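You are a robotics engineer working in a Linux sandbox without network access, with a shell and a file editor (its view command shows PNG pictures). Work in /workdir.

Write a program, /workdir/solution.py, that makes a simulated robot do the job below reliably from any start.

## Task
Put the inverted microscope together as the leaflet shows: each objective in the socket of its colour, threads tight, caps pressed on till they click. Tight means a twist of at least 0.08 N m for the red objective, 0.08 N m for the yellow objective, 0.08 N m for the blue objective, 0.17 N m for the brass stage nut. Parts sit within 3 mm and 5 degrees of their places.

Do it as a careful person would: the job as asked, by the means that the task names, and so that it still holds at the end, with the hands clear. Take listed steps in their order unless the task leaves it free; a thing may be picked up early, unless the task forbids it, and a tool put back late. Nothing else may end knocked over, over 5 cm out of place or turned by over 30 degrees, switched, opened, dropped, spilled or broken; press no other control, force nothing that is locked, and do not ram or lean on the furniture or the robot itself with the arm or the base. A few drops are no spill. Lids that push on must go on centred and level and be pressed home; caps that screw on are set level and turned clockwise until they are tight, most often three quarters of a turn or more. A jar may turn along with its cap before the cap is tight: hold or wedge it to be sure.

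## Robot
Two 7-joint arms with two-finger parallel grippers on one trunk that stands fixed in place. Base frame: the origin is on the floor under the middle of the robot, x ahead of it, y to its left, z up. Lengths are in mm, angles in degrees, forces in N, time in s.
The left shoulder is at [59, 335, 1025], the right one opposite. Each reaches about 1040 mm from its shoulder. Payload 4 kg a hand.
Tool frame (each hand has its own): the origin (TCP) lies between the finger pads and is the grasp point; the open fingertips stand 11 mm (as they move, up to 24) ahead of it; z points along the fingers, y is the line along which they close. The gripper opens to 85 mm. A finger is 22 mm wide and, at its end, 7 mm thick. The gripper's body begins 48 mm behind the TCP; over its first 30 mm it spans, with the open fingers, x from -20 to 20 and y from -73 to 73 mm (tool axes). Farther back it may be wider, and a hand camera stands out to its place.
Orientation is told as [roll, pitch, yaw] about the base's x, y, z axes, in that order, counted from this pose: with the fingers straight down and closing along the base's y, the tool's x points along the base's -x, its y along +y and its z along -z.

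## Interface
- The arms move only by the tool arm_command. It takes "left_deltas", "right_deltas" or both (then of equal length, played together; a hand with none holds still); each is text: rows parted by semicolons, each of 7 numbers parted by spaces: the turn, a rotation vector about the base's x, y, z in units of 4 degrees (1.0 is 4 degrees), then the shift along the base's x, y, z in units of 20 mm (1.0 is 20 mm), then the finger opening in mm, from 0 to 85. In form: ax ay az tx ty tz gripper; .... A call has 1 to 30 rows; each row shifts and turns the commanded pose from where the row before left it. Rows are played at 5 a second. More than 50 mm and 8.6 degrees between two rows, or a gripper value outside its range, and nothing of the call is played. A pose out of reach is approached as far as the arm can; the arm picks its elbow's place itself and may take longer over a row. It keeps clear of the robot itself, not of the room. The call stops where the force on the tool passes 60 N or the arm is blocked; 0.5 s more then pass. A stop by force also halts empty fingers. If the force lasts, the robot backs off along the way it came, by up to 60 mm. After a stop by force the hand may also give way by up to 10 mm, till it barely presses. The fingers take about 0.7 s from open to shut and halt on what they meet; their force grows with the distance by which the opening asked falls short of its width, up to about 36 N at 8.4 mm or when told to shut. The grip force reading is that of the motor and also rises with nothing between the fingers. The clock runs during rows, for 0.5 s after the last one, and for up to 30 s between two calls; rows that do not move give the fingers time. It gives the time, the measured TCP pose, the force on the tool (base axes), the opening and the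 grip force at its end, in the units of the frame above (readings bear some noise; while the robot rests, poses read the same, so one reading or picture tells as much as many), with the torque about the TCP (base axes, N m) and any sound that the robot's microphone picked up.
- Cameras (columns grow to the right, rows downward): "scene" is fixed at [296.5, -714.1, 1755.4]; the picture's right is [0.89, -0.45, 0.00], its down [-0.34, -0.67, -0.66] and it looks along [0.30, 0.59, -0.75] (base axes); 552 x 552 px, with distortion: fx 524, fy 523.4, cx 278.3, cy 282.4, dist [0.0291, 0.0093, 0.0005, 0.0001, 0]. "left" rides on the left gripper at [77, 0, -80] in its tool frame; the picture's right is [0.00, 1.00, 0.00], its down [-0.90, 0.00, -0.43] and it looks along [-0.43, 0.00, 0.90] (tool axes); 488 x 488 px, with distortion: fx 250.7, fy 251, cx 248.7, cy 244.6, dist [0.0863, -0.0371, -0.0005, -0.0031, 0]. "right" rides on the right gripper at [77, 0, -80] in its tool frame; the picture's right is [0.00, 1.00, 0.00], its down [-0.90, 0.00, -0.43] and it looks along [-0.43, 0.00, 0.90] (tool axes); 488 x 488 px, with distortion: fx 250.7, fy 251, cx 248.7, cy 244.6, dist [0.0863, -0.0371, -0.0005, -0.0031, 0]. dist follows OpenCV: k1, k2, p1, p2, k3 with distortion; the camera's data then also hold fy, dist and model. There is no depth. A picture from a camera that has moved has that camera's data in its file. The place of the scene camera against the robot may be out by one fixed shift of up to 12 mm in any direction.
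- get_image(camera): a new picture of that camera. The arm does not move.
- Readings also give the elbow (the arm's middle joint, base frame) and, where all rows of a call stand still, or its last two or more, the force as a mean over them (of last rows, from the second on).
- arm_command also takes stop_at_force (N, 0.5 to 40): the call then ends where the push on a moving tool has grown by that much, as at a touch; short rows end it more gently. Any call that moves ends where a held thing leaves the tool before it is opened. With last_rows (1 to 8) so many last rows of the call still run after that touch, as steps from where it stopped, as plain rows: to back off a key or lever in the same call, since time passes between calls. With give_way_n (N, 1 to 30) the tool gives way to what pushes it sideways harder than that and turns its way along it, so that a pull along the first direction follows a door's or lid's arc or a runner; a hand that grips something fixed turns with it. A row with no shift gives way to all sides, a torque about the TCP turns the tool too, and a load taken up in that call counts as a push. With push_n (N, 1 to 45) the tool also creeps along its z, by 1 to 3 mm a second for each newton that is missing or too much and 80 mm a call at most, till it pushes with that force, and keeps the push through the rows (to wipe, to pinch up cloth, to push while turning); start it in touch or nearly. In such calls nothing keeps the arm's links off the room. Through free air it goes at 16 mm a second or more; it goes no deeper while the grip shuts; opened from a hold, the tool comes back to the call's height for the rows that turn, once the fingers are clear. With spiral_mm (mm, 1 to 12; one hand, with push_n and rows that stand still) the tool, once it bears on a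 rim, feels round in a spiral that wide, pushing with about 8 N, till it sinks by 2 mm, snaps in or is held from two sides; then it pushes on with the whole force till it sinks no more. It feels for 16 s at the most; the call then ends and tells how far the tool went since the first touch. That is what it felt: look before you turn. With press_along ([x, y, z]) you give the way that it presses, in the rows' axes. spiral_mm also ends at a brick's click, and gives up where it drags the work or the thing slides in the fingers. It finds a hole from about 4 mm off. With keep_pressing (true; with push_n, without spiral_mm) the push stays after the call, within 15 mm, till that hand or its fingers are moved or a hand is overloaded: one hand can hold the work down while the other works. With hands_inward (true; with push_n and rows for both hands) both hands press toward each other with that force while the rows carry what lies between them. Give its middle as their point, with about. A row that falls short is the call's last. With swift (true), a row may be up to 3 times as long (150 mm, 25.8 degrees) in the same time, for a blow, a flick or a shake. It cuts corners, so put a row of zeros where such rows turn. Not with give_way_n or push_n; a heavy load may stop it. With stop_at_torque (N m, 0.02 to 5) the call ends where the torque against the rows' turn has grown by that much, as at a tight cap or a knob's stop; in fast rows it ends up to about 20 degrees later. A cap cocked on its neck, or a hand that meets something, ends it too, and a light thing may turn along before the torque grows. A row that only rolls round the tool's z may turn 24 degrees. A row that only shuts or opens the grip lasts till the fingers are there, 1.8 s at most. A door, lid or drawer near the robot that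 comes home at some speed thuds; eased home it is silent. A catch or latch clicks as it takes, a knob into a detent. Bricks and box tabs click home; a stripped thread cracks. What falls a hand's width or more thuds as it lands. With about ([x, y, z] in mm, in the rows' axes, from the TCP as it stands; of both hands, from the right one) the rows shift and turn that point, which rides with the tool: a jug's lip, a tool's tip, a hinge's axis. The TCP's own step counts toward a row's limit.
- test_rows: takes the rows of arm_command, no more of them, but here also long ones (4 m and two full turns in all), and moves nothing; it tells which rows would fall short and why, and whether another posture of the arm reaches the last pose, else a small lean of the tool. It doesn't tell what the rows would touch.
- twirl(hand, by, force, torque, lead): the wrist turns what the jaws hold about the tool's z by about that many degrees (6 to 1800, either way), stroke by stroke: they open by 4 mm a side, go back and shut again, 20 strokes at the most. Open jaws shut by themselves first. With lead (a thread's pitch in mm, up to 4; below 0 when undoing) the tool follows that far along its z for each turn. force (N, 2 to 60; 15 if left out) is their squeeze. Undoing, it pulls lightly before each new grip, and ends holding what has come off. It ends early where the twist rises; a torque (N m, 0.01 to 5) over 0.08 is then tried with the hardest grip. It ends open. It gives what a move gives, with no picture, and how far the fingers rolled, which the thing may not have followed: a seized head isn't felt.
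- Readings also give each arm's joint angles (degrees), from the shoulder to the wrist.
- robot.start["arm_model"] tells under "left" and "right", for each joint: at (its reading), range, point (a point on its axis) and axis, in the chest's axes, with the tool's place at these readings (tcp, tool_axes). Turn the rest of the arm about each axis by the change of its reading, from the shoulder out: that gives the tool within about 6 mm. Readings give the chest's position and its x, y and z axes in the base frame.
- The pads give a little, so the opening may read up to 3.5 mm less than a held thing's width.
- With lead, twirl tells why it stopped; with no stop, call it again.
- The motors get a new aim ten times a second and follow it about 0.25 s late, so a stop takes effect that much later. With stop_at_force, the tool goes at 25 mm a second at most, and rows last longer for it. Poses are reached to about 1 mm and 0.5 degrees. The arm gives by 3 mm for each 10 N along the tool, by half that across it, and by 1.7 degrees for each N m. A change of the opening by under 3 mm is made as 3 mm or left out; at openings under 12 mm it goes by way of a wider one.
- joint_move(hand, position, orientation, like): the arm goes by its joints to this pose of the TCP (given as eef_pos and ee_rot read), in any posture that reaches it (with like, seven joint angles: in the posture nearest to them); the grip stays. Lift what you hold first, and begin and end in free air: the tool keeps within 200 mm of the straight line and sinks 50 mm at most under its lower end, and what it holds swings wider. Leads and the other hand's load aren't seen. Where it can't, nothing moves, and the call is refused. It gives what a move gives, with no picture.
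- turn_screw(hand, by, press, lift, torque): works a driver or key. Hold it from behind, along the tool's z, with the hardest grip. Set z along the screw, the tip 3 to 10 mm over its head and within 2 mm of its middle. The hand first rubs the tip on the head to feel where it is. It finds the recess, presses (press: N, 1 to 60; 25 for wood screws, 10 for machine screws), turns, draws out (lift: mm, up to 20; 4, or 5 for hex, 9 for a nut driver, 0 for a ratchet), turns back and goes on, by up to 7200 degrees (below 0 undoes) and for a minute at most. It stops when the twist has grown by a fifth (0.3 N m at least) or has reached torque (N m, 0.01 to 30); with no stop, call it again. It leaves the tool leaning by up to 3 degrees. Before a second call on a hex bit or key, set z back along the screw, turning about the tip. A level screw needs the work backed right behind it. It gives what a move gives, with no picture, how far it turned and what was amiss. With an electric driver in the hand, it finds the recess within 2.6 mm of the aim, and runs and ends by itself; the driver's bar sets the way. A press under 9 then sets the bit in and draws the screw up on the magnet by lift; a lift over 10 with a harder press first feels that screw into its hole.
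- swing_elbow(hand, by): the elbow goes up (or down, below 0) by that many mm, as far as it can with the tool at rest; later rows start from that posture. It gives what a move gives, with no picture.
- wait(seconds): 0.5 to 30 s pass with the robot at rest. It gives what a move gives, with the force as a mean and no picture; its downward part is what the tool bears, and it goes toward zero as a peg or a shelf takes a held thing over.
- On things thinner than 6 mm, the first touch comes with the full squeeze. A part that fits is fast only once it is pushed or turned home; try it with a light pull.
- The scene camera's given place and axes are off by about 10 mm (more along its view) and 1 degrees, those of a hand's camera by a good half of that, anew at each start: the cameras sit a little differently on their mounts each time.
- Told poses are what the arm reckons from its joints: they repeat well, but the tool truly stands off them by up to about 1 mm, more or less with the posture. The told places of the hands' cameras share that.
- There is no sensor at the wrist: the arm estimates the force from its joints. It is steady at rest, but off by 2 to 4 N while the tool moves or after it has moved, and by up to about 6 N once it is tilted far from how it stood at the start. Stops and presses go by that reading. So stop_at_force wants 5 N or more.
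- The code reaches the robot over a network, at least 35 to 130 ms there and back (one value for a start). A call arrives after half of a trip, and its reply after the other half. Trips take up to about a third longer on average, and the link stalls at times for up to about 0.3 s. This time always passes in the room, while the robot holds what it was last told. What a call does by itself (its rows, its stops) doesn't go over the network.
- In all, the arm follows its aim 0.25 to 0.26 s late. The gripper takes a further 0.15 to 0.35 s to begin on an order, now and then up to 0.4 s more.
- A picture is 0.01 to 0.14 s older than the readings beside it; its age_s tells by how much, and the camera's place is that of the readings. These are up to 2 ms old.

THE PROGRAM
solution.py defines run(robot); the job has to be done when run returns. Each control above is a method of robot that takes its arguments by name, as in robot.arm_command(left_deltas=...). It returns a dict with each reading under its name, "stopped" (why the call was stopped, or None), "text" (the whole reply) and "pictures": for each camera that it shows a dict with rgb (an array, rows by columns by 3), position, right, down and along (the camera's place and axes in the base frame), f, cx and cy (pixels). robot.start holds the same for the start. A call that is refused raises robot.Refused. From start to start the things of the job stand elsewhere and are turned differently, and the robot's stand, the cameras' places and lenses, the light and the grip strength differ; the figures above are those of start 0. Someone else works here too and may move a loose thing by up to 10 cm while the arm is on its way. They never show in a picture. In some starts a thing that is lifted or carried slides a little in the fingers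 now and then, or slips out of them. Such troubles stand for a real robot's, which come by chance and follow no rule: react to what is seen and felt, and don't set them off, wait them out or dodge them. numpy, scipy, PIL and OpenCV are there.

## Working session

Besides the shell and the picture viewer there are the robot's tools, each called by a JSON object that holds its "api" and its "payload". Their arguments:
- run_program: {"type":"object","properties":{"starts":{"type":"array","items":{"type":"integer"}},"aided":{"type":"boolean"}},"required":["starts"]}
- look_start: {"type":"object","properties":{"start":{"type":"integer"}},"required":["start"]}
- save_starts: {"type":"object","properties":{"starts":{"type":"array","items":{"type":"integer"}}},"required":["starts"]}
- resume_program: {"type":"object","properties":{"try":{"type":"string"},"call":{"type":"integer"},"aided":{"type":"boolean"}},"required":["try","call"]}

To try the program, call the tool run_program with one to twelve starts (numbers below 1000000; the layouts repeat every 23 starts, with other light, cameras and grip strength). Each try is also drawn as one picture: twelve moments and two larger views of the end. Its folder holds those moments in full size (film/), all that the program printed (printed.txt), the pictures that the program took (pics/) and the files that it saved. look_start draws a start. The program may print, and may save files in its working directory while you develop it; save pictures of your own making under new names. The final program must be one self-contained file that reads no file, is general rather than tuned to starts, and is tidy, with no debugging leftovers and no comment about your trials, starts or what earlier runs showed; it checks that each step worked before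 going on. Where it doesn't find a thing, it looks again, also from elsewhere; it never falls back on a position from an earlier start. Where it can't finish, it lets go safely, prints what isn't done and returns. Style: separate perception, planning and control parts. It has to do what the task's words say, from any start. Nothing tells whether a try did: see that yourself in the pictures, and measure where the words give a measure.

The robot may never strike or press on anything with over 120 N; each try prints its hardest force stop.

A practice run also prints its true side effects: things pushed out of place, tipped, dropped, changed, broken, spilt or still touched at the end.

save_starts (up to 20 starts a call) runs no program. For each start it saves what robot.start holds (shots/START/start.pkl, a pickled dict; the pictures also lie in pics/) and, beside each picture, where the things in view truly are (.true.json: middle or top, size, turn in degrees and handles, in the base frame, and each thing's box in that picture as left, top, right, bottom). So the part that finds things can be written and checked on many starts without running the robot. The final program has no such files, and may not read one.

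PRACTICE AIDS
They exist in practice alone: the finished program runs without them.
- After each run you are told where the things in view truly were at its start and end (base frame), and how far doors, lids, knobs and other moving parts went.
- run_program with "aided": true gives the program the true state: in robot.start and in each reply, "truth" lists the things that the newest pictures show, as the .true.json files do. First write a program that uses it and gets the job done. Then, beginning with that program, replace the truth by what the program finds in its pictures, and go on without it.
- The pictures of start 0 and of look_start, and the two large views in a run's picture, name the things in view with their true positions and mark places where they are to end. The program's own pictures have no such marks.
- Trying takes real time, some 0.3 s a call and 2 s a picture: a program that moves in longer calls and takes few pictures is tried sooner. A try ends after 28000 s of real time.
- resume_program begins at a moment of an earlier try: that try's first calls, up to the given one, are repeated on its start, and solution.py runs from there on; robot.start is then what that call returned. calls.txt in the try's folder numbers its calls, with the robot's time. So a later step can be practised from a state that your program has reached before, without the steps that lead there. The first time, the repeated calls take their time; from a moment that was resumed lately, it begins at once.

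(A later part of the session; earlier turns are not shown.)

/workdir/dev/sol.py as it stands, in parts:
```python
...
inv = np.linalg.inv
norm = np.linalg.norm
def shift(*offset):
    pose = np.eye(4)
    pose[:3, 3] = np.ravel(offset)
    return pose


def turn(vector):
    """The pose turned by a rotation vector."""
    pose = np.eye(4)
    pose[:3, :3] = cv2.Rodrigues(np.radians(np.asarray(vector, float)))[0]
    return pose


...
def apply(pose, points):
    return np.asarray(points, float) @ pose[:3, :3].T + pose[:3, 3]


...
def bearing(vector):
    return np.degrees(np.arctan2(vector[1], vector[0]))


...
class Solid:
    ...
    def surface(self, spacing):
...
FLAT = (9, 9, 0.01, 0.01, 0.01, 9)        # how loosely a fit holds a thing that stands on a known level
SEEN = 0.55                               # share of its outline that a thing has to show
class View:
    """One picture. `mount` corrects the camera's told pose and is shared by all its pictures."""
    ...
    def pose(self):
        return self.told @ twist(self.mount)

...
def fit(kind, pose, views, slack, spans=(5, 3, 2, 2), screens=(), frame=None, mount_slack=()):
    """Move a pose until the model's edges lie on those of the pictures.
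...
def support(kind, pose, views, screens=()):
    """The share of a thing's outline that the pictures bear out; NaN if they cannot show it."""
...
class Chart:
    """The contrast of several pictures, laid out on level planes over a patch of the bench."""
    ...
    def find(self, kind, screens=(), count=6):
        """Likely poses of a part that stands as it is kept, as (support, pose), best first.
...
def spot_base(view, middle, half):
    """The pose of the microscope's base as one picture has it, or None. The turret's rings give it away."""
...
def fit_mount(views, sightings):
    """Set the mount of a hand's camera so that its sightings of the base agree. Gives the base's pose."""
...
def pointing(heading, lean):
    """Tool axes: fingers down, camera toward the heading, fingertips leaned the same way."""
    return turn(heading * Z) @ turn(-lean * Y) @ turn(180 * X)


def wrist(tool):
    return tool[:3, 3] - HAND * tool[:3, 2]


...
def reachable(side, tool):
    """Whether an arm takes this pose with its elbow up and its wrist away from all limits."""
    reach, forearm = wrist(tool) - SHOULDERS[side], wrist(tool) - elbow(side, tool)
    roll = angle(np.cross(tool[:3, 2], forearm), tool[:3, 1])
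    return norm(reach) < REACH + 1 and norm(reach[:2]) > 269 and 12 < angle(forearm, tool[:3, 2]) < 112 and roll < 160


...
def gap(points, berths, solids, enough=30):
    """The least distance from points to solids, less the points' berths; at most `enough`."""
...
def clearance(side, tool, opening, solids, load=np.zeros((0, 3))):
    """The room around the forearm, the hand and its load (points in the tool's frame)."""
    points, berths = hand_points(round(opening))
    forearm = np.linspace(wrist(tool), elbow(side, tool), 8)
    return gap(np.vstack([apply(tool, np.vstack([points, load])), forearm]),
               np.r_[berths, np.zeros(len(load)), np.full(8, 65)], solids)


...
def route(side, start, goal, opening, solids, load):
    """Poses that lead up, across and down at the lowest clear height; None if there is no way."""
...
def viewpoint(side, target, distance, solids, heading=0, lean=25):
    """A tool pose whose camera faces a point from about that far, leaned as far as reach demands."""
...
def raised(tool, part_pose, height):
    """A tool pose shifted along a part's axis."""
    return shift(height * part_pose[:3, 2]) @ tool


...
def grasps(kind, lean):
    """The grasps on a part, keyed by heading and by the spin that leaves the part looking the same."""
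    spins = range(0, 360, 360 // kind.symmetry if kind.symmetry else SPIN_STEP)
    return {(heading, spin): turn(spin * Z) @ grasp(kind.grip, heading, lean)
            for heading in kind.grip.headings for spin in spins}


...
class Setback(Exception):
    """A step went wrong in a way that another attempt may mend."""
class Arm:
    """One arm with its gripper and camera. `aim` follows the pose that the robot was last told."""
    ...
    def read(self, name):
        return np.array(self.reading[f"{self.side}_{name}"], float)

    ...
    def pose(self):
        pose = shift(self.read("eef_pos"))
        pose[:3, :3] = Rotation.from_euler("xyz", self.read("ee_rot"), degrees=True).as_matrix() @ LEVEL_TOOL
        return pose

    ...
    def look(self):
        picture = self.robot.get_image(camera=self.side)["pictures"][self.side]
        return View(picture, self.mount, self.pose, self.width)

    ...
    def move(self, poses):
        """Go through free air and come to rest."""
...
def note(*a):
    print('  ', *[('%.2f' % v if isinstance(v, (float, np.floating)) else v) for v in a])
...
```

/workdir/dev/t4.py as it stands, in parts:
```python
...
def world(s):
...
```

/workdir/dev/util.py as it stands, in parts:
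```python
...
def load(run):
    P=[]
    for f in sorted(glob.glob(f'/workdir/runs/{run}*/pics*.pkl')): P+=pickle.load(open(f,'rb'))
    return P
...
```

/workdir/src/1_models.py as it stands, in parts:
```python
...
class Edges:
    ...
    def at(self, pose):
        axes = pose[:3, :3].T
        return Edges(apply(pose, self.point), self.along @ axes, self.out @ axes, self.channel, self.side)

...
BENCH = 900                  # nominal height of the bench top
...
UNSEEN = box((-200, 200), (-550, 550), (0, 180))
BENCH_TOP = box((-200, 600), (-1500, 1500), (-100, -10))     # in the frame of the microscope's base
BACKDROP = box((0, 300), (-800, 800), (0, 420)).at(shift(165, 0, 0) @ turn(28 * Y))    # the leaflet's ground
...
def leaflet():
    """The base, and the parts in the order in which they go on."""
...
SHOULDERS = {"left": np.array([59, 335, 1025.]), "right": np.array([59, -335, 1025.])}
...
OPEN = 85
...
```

```bash
cd /workdir; sed '/== 15/,$d' runs/015_start0/printed.txt | cut -c1-170; ls runs/015_start0/film
```

```text
== 13 grey eyecup call 516 t 1320.0 real 0
   plan right 10.00 0.85 32.47 0
   close look 1.00 [ 513.22 -371.72  900.06]
   width 26.90 2.5
   held [-0.27  0.    0.17] [-0.  0. -0.] 0.59
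   in hand 1.85 [-0.4   0.   -1.03] [-0.   -1.54  0.  ] 0.57 0.84
   insert 3.84 [-0.26  0.14]
     ! 529 {'the right tool went since the first touch': [1.4, -2.8, -2.6]}
   after spiral 0.92 [-0.96 -2.07]
   press -0.37 20.70 False
   top 2.61
   press -1.17 12.24 False
   press -2.56 19.74 False
     ! 541 {'heard': 'snap'}
   press -3.87 29.57 True
     ! 543 {'stopped in row 2 (right hand)': 'the held thing left the tool; the commanded pose is now the measured one'}
   inspect 0.50 [-0.28 -0.44 -0.17] [ 0.   -0.   -0.01]
   TRUTH [486.0, 56.0, 1092.0] [1071.0, 1113.0] tilt 40 yaw -76.0 mine [ 486.43   56.19 1090.47] 1084.8
== 14 grey eyecup call 546 t 1379.5 real 97
   plan right 10.00 0.86 32.66 0
   close look 1.00 [ 448.99 -349.39  900.06]
   width 26.40 1.8
   held [-0.75  0.    1.09] [0.  0.2 0. ] 0.62
   in hand 0.67 [ 0.38  0.   -1.09] [ 0.   -1.22  0.  ] 0.67 0.83
   insert 0.15 [1.1  0.05]
   press -0.64 15.10 False
     ! 560 {'heard': 'snap'}
   press -1.32 20.04 True
   inspect 0.70 [-0.03 -0.55  0.05] [ 0.01 -0.   -0.01]
   TRUTH [485.0, 55.0, 1092.0] [1071.0, 1113.0] tilt 40 yaw -75.0 mine [ 476.34   -5.91 1090.99] 1085.4
00_1320s.png
01_1320s.png
02_1390s.png
03_1390s.png
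04_1390s.png
05_1464s.png
06_1464s.png
07_1544s.png
08_1544s.png
09_1544s.png
10_1556s.png
11_1556s.png
```

View /workdir/runs/015_start0/film.png

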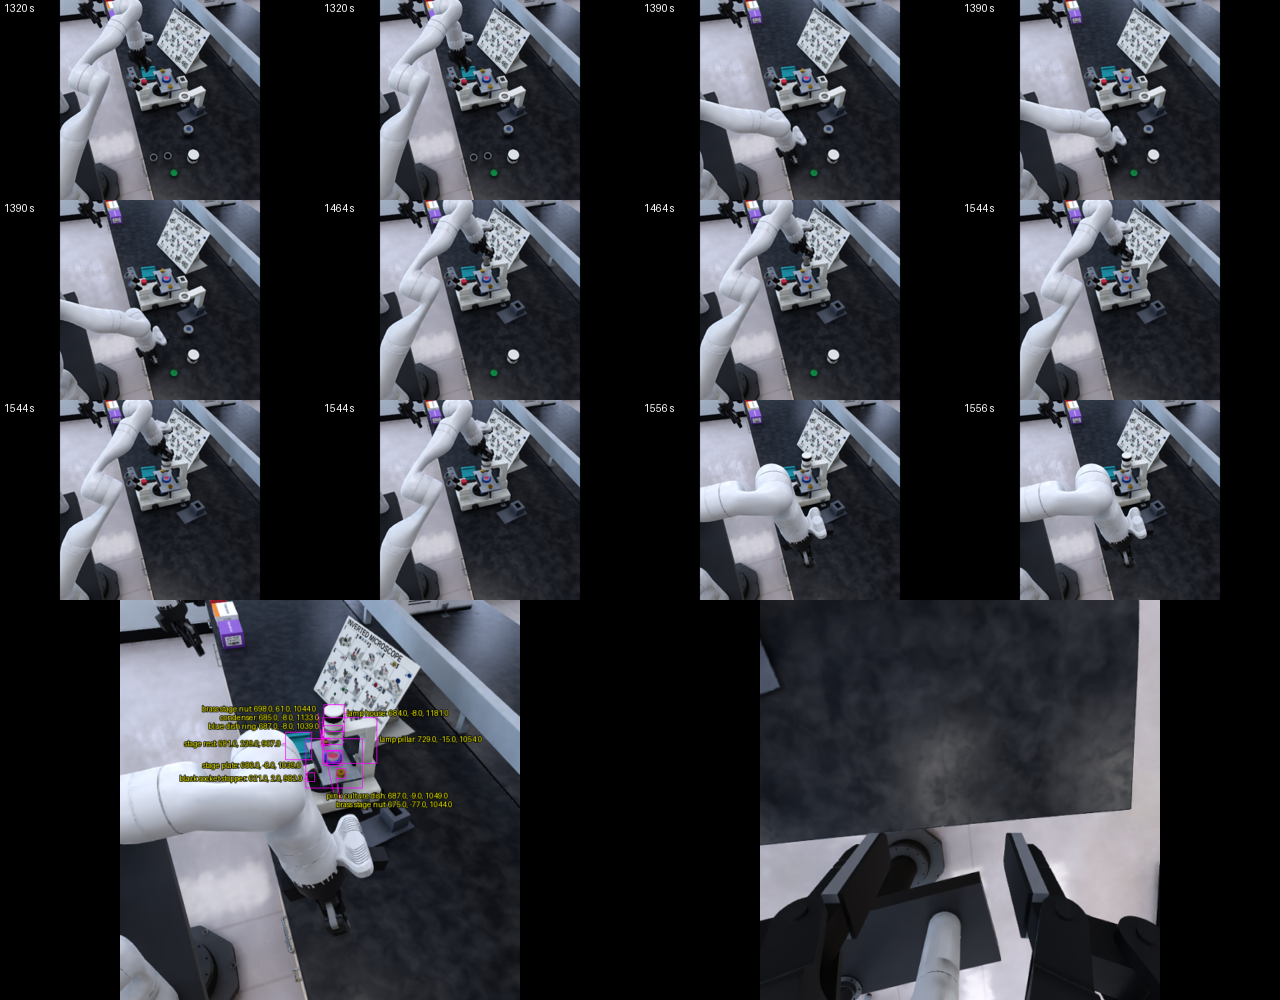

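```bash
cd /workdir; ls runs/002_start1/pics runs/003_start0/pics | grep png | tr '\n' ' '; cd dev; python - <<'E'
import cv2,glob,numpy as np
F=sorted(glob.glob('../runs/00[1-3]*/pics/*.png'),key=lambda f:-(cv2.imread(f).min(2)>150).mean()*('scene' not in f))
print(F[:8])
cv2.imwrite('../v/a.png',np.vstack([np.hstack([cv2.resize(cv2.imread(f),(732,732),interpolation=cv2.INTER_CUBIC) for f in F[i:i+2]]) for i in (0,2)]))
E
```

```text
000_scene.png 000_left.png 000_right.png 000_scene.png 003_left.png 005_left.png 007_left.png 010_left.png 012_left.png 014_left.png 017_left.png 019_left.png 021_left.png 023_left.png 026_left.png 028_left.png 030_left.png 032_left.png 034_left.png 037_left.png ['../runs/003_start0/pics/023_left.png', '../runs/003_start0/pics/010_left.png', '../runs/003_start0/pics/021_left.png', '../runs/003_start0/pics/019_left.png', '../runs/003_start0/pics/007_left.png', '../runs/003_start0/pics/012_left.png', '../runs/003_start0/pics/005_left.png', '../runs/003_start0/pics/026_left.png']
```

View /workdir/v/a.png

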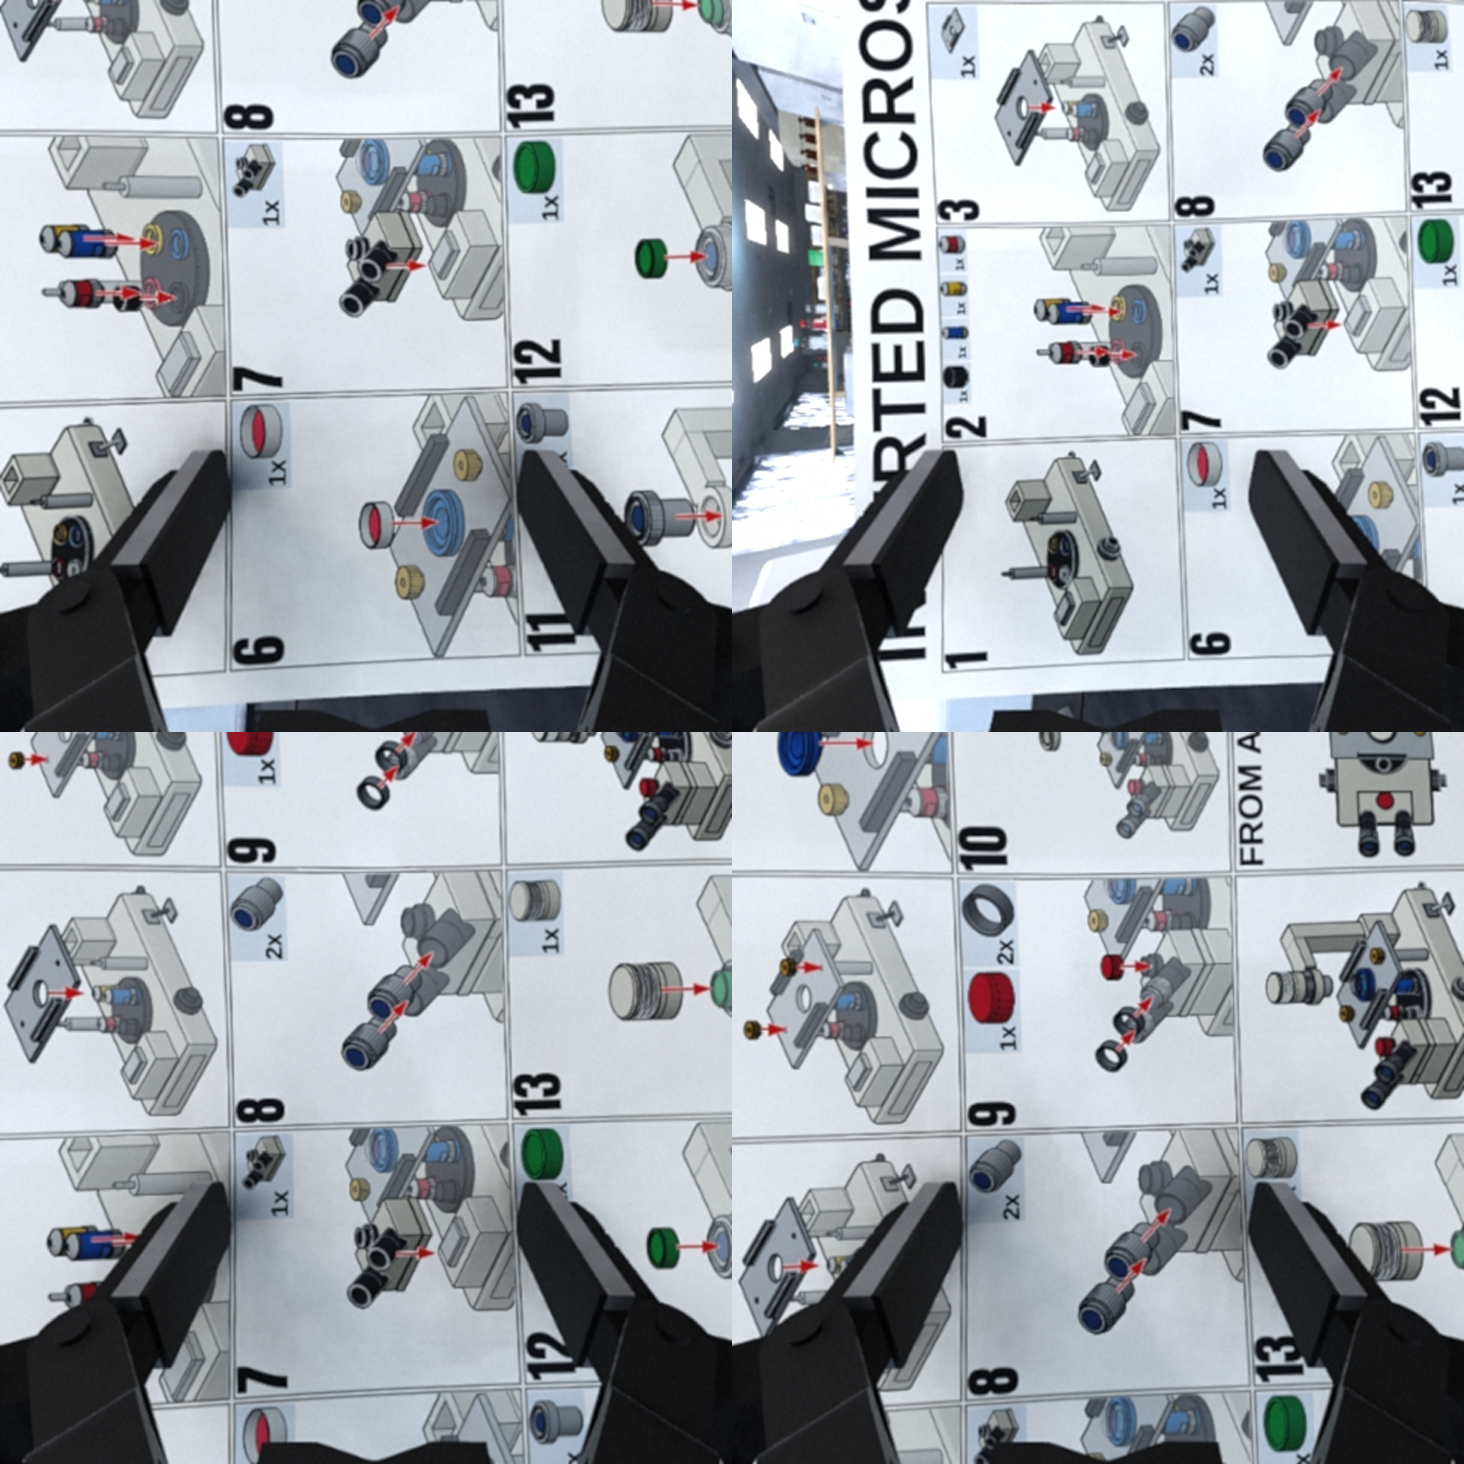

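```bash
cd /workdir/dev && cat > t11.py <<'E'
from t4 import *
def why(p,things,leans):
    for lean in leans:
      for side in SHOULDERS:
        for key,o in grasps(p.kind,lean).items():
            out=[]
            for pose,lift,op in((p.pose,p.kind.lift,p.kind.grip.wide),(p.place,p.kind.entry+10,p.kind.grip.loose)):
                t=pose@o;rm=min((min(clearance(side,raised(t,pose,h),op,q.solids) for h in(0,lift/2)),q.kind.name) for q in things if q is not p and q.pose is not None)
                out.append('%s %s d%d room %.1f %s'%(reachable(side,t),reachable(side,raised(t,pose,lift)),norm(wrist(raised(t,pose,lift))-SHOULDERS[side]),*rm))
            print(' ',lean,side,key,out)
if __name__=='__main__':
  for s,i,leans in((9,9,(10,20)),(18,9,(10,)),(19,9,(10,)),(5,9,(0,10)),(9,15,(50,60))):
    base,parts=world(s)
    for p in parts[:i]:p.pose=p.place;p.done=True
    p=parts[i];print(s,p.kind.name,base.pose[:2,3],bearing(base.pose[:,0]),p.pose[:2,3],bearing(p.pose[:,0]),(inv(base.pose)@p.pose)[:2,3]);why(p,[base,*parts],leans)
E
python t11.py
```

```text
9 binocular head [666. 140.] 2.0 [638.66 -85.1 ] -4.0 [ -35.18 -224.  ]
  10 left (90, 0) ['False False d795 room 30.0 black socket stopper', 'True True d657 room 27.4 microscope base']
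  10 left (-90, 0) ['False False d744 room 30.0 black socket stopper', 'True True d621 room 27.4 microscope base']
  10 right (90, 0) ['True True d669 room 30.0 black socket stopper', 'False False d737 room 27.4 microscope base']
  10 right (-90, 0) ['True True d713 room 30.0 black socket stopper', 'False False d799 room 27.4 microscope base']
  20 left (90, 0) ['False False d820 room 30.0 black socket stopper', 'True True d673 room 27.4 microscope base']
  20 left (-90, 0) ['True True d718 room 30.0 black socket stopper', 'True True d603 room 27.4 microscope base']
  20 right (90, 0) ['True True d648 room 30.0 black socket stopper', 'True True d705 room 27.4 microscope base']
  20 right (-90, 0) ['True False d734 room 30.0 black socket stopper', 'False False d827 room 27.4 microscope base']
18 binocular head [634. 112.] 2.0 [542.64 -12.63] 5.0 [ -95.65 -121.37]
  10 left (90, 0) ['True True d690 room -9.7 microscope base', 'True True d644 room 27.4 microscope base']
  10 left (-90, 0) ['True True d628 room -3.6 microscope base', 'True True d603 room 27.4 microscope base']
  10 right (90, 0) ['True True d623 room -9.7 microscope base', 'True True d700 room 27.4 microscope base']
  10 right (-90, 0) ['True True d669 room -3.6 microscope base', 'False False d761 room 27.4 microscope base']
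19 binocular head [636. 158.] 2.0 [662.6  -24.85] -29.999999999999996 [  20.2  -183.67]
  10 left (90, 0) ['False False d758 room 5.8 stage plate', 'True True d627 room 27.4 microscope base']
  10 left (-90, 0) ['False False d757 room 21.2 lamp pillar', 'True True d593 room 27.4 microscope base']
  10 right (90, 0) ['True True d693 room 5.8 stage plate', 'True False d728 room 27.4 microscope base']
  10 right (-90, 0) ['False False d775 room 21.2 lamp pillar', 'False False d793 room 27.4 microscope base']
5 binocular head [656. 142.] 2.0 [600.7  -46.73] 1.0 [ -61.86 -186.68]
  0 left (90, 0) ['True True d720 room 1.5 lamp pillar', 'True True d630 room 27.5 microscope base']
  0 left (-90, 0) ['True True d720 room 1.5 lamp pillar', 'True True d630 room 27.5 microscope base']
  0 right (90, 0) ['True True d675 room 1.5 lamp pillar', 'False False d763 room 27.5 microscope base']
  0 right (-90, 0) ['True True d675 room 1.5 lamp pillar', 'False False d763 room 27.5 microscope base']
  10 left (90, 0) ['False False d748 room 0.1 lamp pillar', 'True True d648 room 27.4 microscope base']
  10 left (-90, 0) ['True True d692 room -0.2 lamp pillar', 'True True d613 room 27.4 microscope base']
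  10 right (90, 0) ['True True d654 room 0.1 lamp pillar', 'False False d732 room 27.4 microscope base']
  10 right (-90, 0) ['True True d697 room -0.2 lamp pillar', 'False False d794 room 27.4 microscope base']
9 lamp pillar [666. 140.] 2.0 [876.06 -77.25] 14.999999999999998 [ 202.35 -224.45]
  50 left (0, 0) ['False False d798 room 30.0 binocular head', 'True True d629 room 30.0 binocular head']
  50 right (0, 0) ['True True d660 room 30.0 binocular head', 'False False d759 room 30.0 binocular head']
  60 left (0, 0) ['False False d765 room 30.0 binocular head', 'True True d580 room 30.0 binocular head']
  60 right (0, 0) ['False True d612 room 30.0 binocular head', 'True True d718 room 30.0 binocular head']
```

```bash
cd /workdir; sed -n '/== 9 /,/== 10/p' runs/013_start2/log.txt | cut -c1-170 | sed -n '3,14p'; python - <<'E'
import pickle
s=pickle.load(open('shots/0/start.pkl','rb'))
print([(j['range']) for j in s['arm_model']['left']['joints']] if 'joints' in s['arm_model']['left'] else s['arm_model']['left'])
import re,numpy as np
for r in('013_start0','013_start2','015_start0'):
    Q=np.array([eval(m) for m in re.findall(r'q (\[.*?\])',open(f'runs/{r}/log.txt').read())]);print(Q.min(0),Q.max(0))
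E
```

```text
352 picture left
353 1006.2 l 4  [563.7,-7.7,998.9] [-0.1,10.0,107.6] F [2.6,-2.3,-0.4] T [0.17,0.26,-0.04] w 71.9 0.1 q [20,39,-19,62,6,72,35] 
354 1009.4 l 13 {'stop_at_force': 8} [563.8,-8.2,949.7] [-0.1,10.0,107.6] F [2.5,0.5,-0.4] T [-0.27,0.23,-0.07] w 71.9 0.0 q [20,40,-19,68,7,64,35] 
355 1011.3 l 1  [564.0,-8.0,949.9] [-0.1,10.1,107.6] F [3.7,-0.3,-0.4] T [-0.12,0.31,-0.12] w 56.1 36.8 q [20,40,-19,68,7,64,35] 
356 picture left
357 1013.6 l 8  [564.0,-8.3,999.6] [-0.1,10.0,107.6] F [3.2,2.1,-7.0] T [-0.54,0.37,-0.24] w 56.1 37.1 q [21,39,-19,62,6,72,35] 
358 1016.6 l 12  [528.9,187.5,1083.2] [0.1,10.1,101.0] F [0.9,-2.0,-5.9] T [0.02,0.01,-0.08] w 56.1 36.4 q [-3,23,-22,73,0,80,61] 
359 1017.8 l 3  [528.1,188.5,1063.8] [0.1,10.1,101.1] F [1.3,-1.1,-4.2] T [0.01,0.05,-0.09] w 56.1 36.8 q [-3,23,-22,76,0,77,62] 
360 picture left
361 1019.0 l 2  [528.4,188.6,1056.3] [-0.2,9.4,101.0] F [2.1,-0.3,-5.8] T [-0.14,0.15,-0.08] w 56.1 36.9 q [-3,23,-22,77,0,76,61] 
362 1020.3 l 10 {'stop_at_force': 6} [528.1,187.3,1053.8] [0.1,9.4,101.0] F [3.7,-4.1,-5.1] T [-0.21,0.37,-0.14] w 56.1 36.4 q [-2,23,-22,77,0,76,61] {'stopped': "stopped
363 1037.9 l 2 {'push_n': 10,'spiral_mm': 4} [527.9,187.4,1045.7] [0.1,8.3,101.1] F [6.1,-4.4,2.1] T [-0.24,0.36,-0.17] w 56.1 36.5 q [-2,24,-21,78,1,75,60] {'the left to
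{'at': [-13.55, 25.74, 37.61, 51.61, -16.06, 106.92, -136.42], 'range': [[-175.0, 175.0], [-126.0, 126.0], [-175.0, 175.0], [2.0, 145.0], [-175.0, 175.0], [-117.0, 117.0], [-175.0, 175.0]], 'point': [[60.0, 330.0, -128.4], [58.7, 335.2, 0.0], [146.1, 362.8, 189.5], [239.5, 380.2, 377.3], [388.7, 513.5, 436.0], [462.3, 583.2, 466.7], [462.2, 583.0, 299.2]], 'axis': [[0.0, 0.0, -1.0], [-0.2343, 0.9722, 0.0], [0.4222, 0.1018, 0.9008], [-0.7201, 0.6413, 0.2651], [0.6938, 0.6593, 0.2897], [-0.6889, 0.7248, 0.0003], [-0.0012, -0.0008, -1.0]], 'slides': [False, False, False, False, False, False, False], 'tcp': [462.0, 582.8, 157.2], 'tool_axes': [[-1.0, 0.0005, 0.0012], [0.0005, 1.0, -0.0008], [-0.0012, -0.0008, -1.0]]}
[-76   1 -69  23  -7  14 -98] [ 48  57  28 124  74 100 103]
[ -32    2  -27   24  -11   36 -104] [ 76  62  51 108  65 104 106]
[-64   6 -53  24   4  12 -80] [ 39  45 -19 124  74  92   2]
```

```bash
cd /workdir/dev && cat > ../src/5_job.py <<'E'
# ======================================================================================
# The job
# ======================================================================================

REST = {"left": shift(450, 480, 1200) @ pointing(15, 15), "right": shift(450, -480, 1200) @ pointing(-15, 15)}
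WORKPLACE = shift(650, 0, BENCH)           # the middle of the stretch of bench that the arms reach
WAYS = {"right": -1, "left": 1}
ATTEMPTS = 5


class Workshop:
    """What is known of the bench, and how the hands get about on it to learn more."""

    def __init__(self, robot):
        self.robot = robot
        self.arms = {side: Arm(robot, side) for side in WAYS}
        self.base, self.parts = leaflet()
        self.fixtures = [solid.at(WORKPLACE) for solid in (BENCH_TOP, BACKDROP, UNSEEN)]
        self.stands = {}
        self.surveys = 0

    def solids(self, but=None):
        return [solid for thing in [self.base, *self.parts] if thing is not but for solid in thing.solids]

    def obstacles(self, but=None):
        return self.solids(but) + self.fixtures + list(self.stands.values())

    def travel(self, arm, goal, part=None, held=None):
        """Take a hand to a pose around all obstacles; `held` is the pose in it of a carried part."""
        load = np.vstack([s.at(held).surface(12) for s in part.kind.solids]) if part else np.zeros((0, 3))
        poses = route(arm.side, arm.pose, goal, max(arm.opening, arm.width), self.obstacles(part), load)
        if poses is None:
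            raise Setback(f"there is no clear way for the {arm.side} hand")
        arm.move(poses)

    def use(self, side):
        """The arm of that side, with the other one out of its way."""
        for other in self.arms.values():
            if other.side != side and norm((other.pose - REST[other.side])[:3, 3]) > 20:
                self.travel(other, REST[other.side])
        return self.arms.get(side)

    def look_at(self, arm, target, distance, heading=0, lean=25):
        """A list with a picture of a point, or an empty one if the hand cannot get a view of it."""
        tool = viewpoint(arm.side, target, distance, self.obstacles(), heading, lean)
        if tool is None:
            return []
        arm.opening = OPEN
        self.travel(arm, tool)
        return [arm.look()]

    def overviews(self):
        """Pictures of the whole workplace: first the scene camera's, then the hands'."""
        yield View(self.robot.get_image(camera="scene")["pictures"]["scene"], np.zeros(6))
        for y, (side, way) in itertools.product((100, 350), WAYS.items()):
            yield from self.look_at(self.use(side), apply(WORKPLACE, (0, y * way, 0)), 420, 0, 30)

    def find_base(self):
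        sightings = (spot_base(view, WORKPLACE[:2, 3], (250, 500)) for view in self.overviews())
        self.base.pose = next((pose for pose in sightings if pose is not None), None)
        if self.base.pose is None:
            raise Setback("the microscope's base is nowhere to be seen")

    def calibrate(self, arm):
        """Learn how a hand's camera sits on its mount, and where the base is, from views of the base."""
        views, sightings = [], []
        for x, y, heading, lean in ((20, 0, 100, 25), (-10, -100, 45, 30), (-40, 0, 0, 45),
                                    (-10, 100, -45, 30), (20, 0, -100, 25), (60, 0, 0, 20)):
            for view in self.look_at(arm, apply(self.base.pose, (x, y, 90)), 260, heading, lean):
                pose = spot_base(view, self.base.pose[:2, 3], (90, 90))
                if pose is not None:
                    views.append(view)
                    sightings.append(pose)
        if len(views) < 3:
            raise Setback(f"the {arm.side} camera does not make out the microscope's base")
        self.base.pose = fit_mount(views, sightings)
        self.base.views += views

    def chart(self, side):
        """A chart of the bench on one side of the base. Each survey takes it from other places."""
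        arm, way, views = self.use(side), WAYS[side], []
        aside = apply(turn(137 * self.surveys * Z), 50 * X * (self.surveys > 0))
        for x, y, z, heading in ((70, 170, 140, 0), (50, 240, 0, 60), (-70, 310, 0, 0), (50, 380, 0, -60)):
            views += self.look_at(arm, apply(self.base.pose, aside + (x, y * way, z)), 340 - z / 2, heading * way, 20)
        return Chart(views, self.base.pose @ shift(10, 340 * way, 0), (260, 270))

    def survey(self, side):
        """Look the bench over on one side: forget the parts that are gone, and find those that lack a pose."""
        chart, loose = self.chart(side), [part for part in self.parts if not part.done]
        for part in loose:
            if part.pose is not None and chart.covers(part.pose):
                part.pose = fit(part.kind, part.pose, chart.views, FLAT, (2, 2), self.solids(part))
                if support(part.kind, part.pose, chart.views, self.solids(part)) < SEEN:
                    note("gone", part.kind.name, part.pose[:3, 3])
                    part.pose = None
        for bar in (0.8, SEEN):
            kinds = dict.fromkeys(part.kind for part in loose if part.pose is None)
            screens = self.solids() + [BACKDROP.at(self.base.pose @ shift(80, 0, 0))]
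            matches = [(share, pose, kind) for kind in kinds for share, pose in chart.find(kind, screens) if share > bar]
            for share, pose, kind in sorted(matches, key=lambda match: -match[0]):
                self.adopt(kind, pose)

    def adopt(self, kind, pose):
        """Give a pose to a part of that kind that has none, unless another thing is there."""
        part = next((p for p in self.parts if p.kind is kind and p.pose is None), None)
        if part and gap(apply(pose, [(0, 0, kind.height / 2)]), np.zeros(1), self.solids()) > 6:
            part.pose = pose
            if kind.stand:
                self.stands[part] = kind.stand.at(pose)
E
cat ../src/5_job.py | wc -l; git -C /workdir status 2>&1 | head -2; ls ../runs/015_start0/
```

```text
109
bash: line 284: git: command not found
all.pkl
calls.txt
film
film.png
log.txt
pics
printed.txt
solution.py
```

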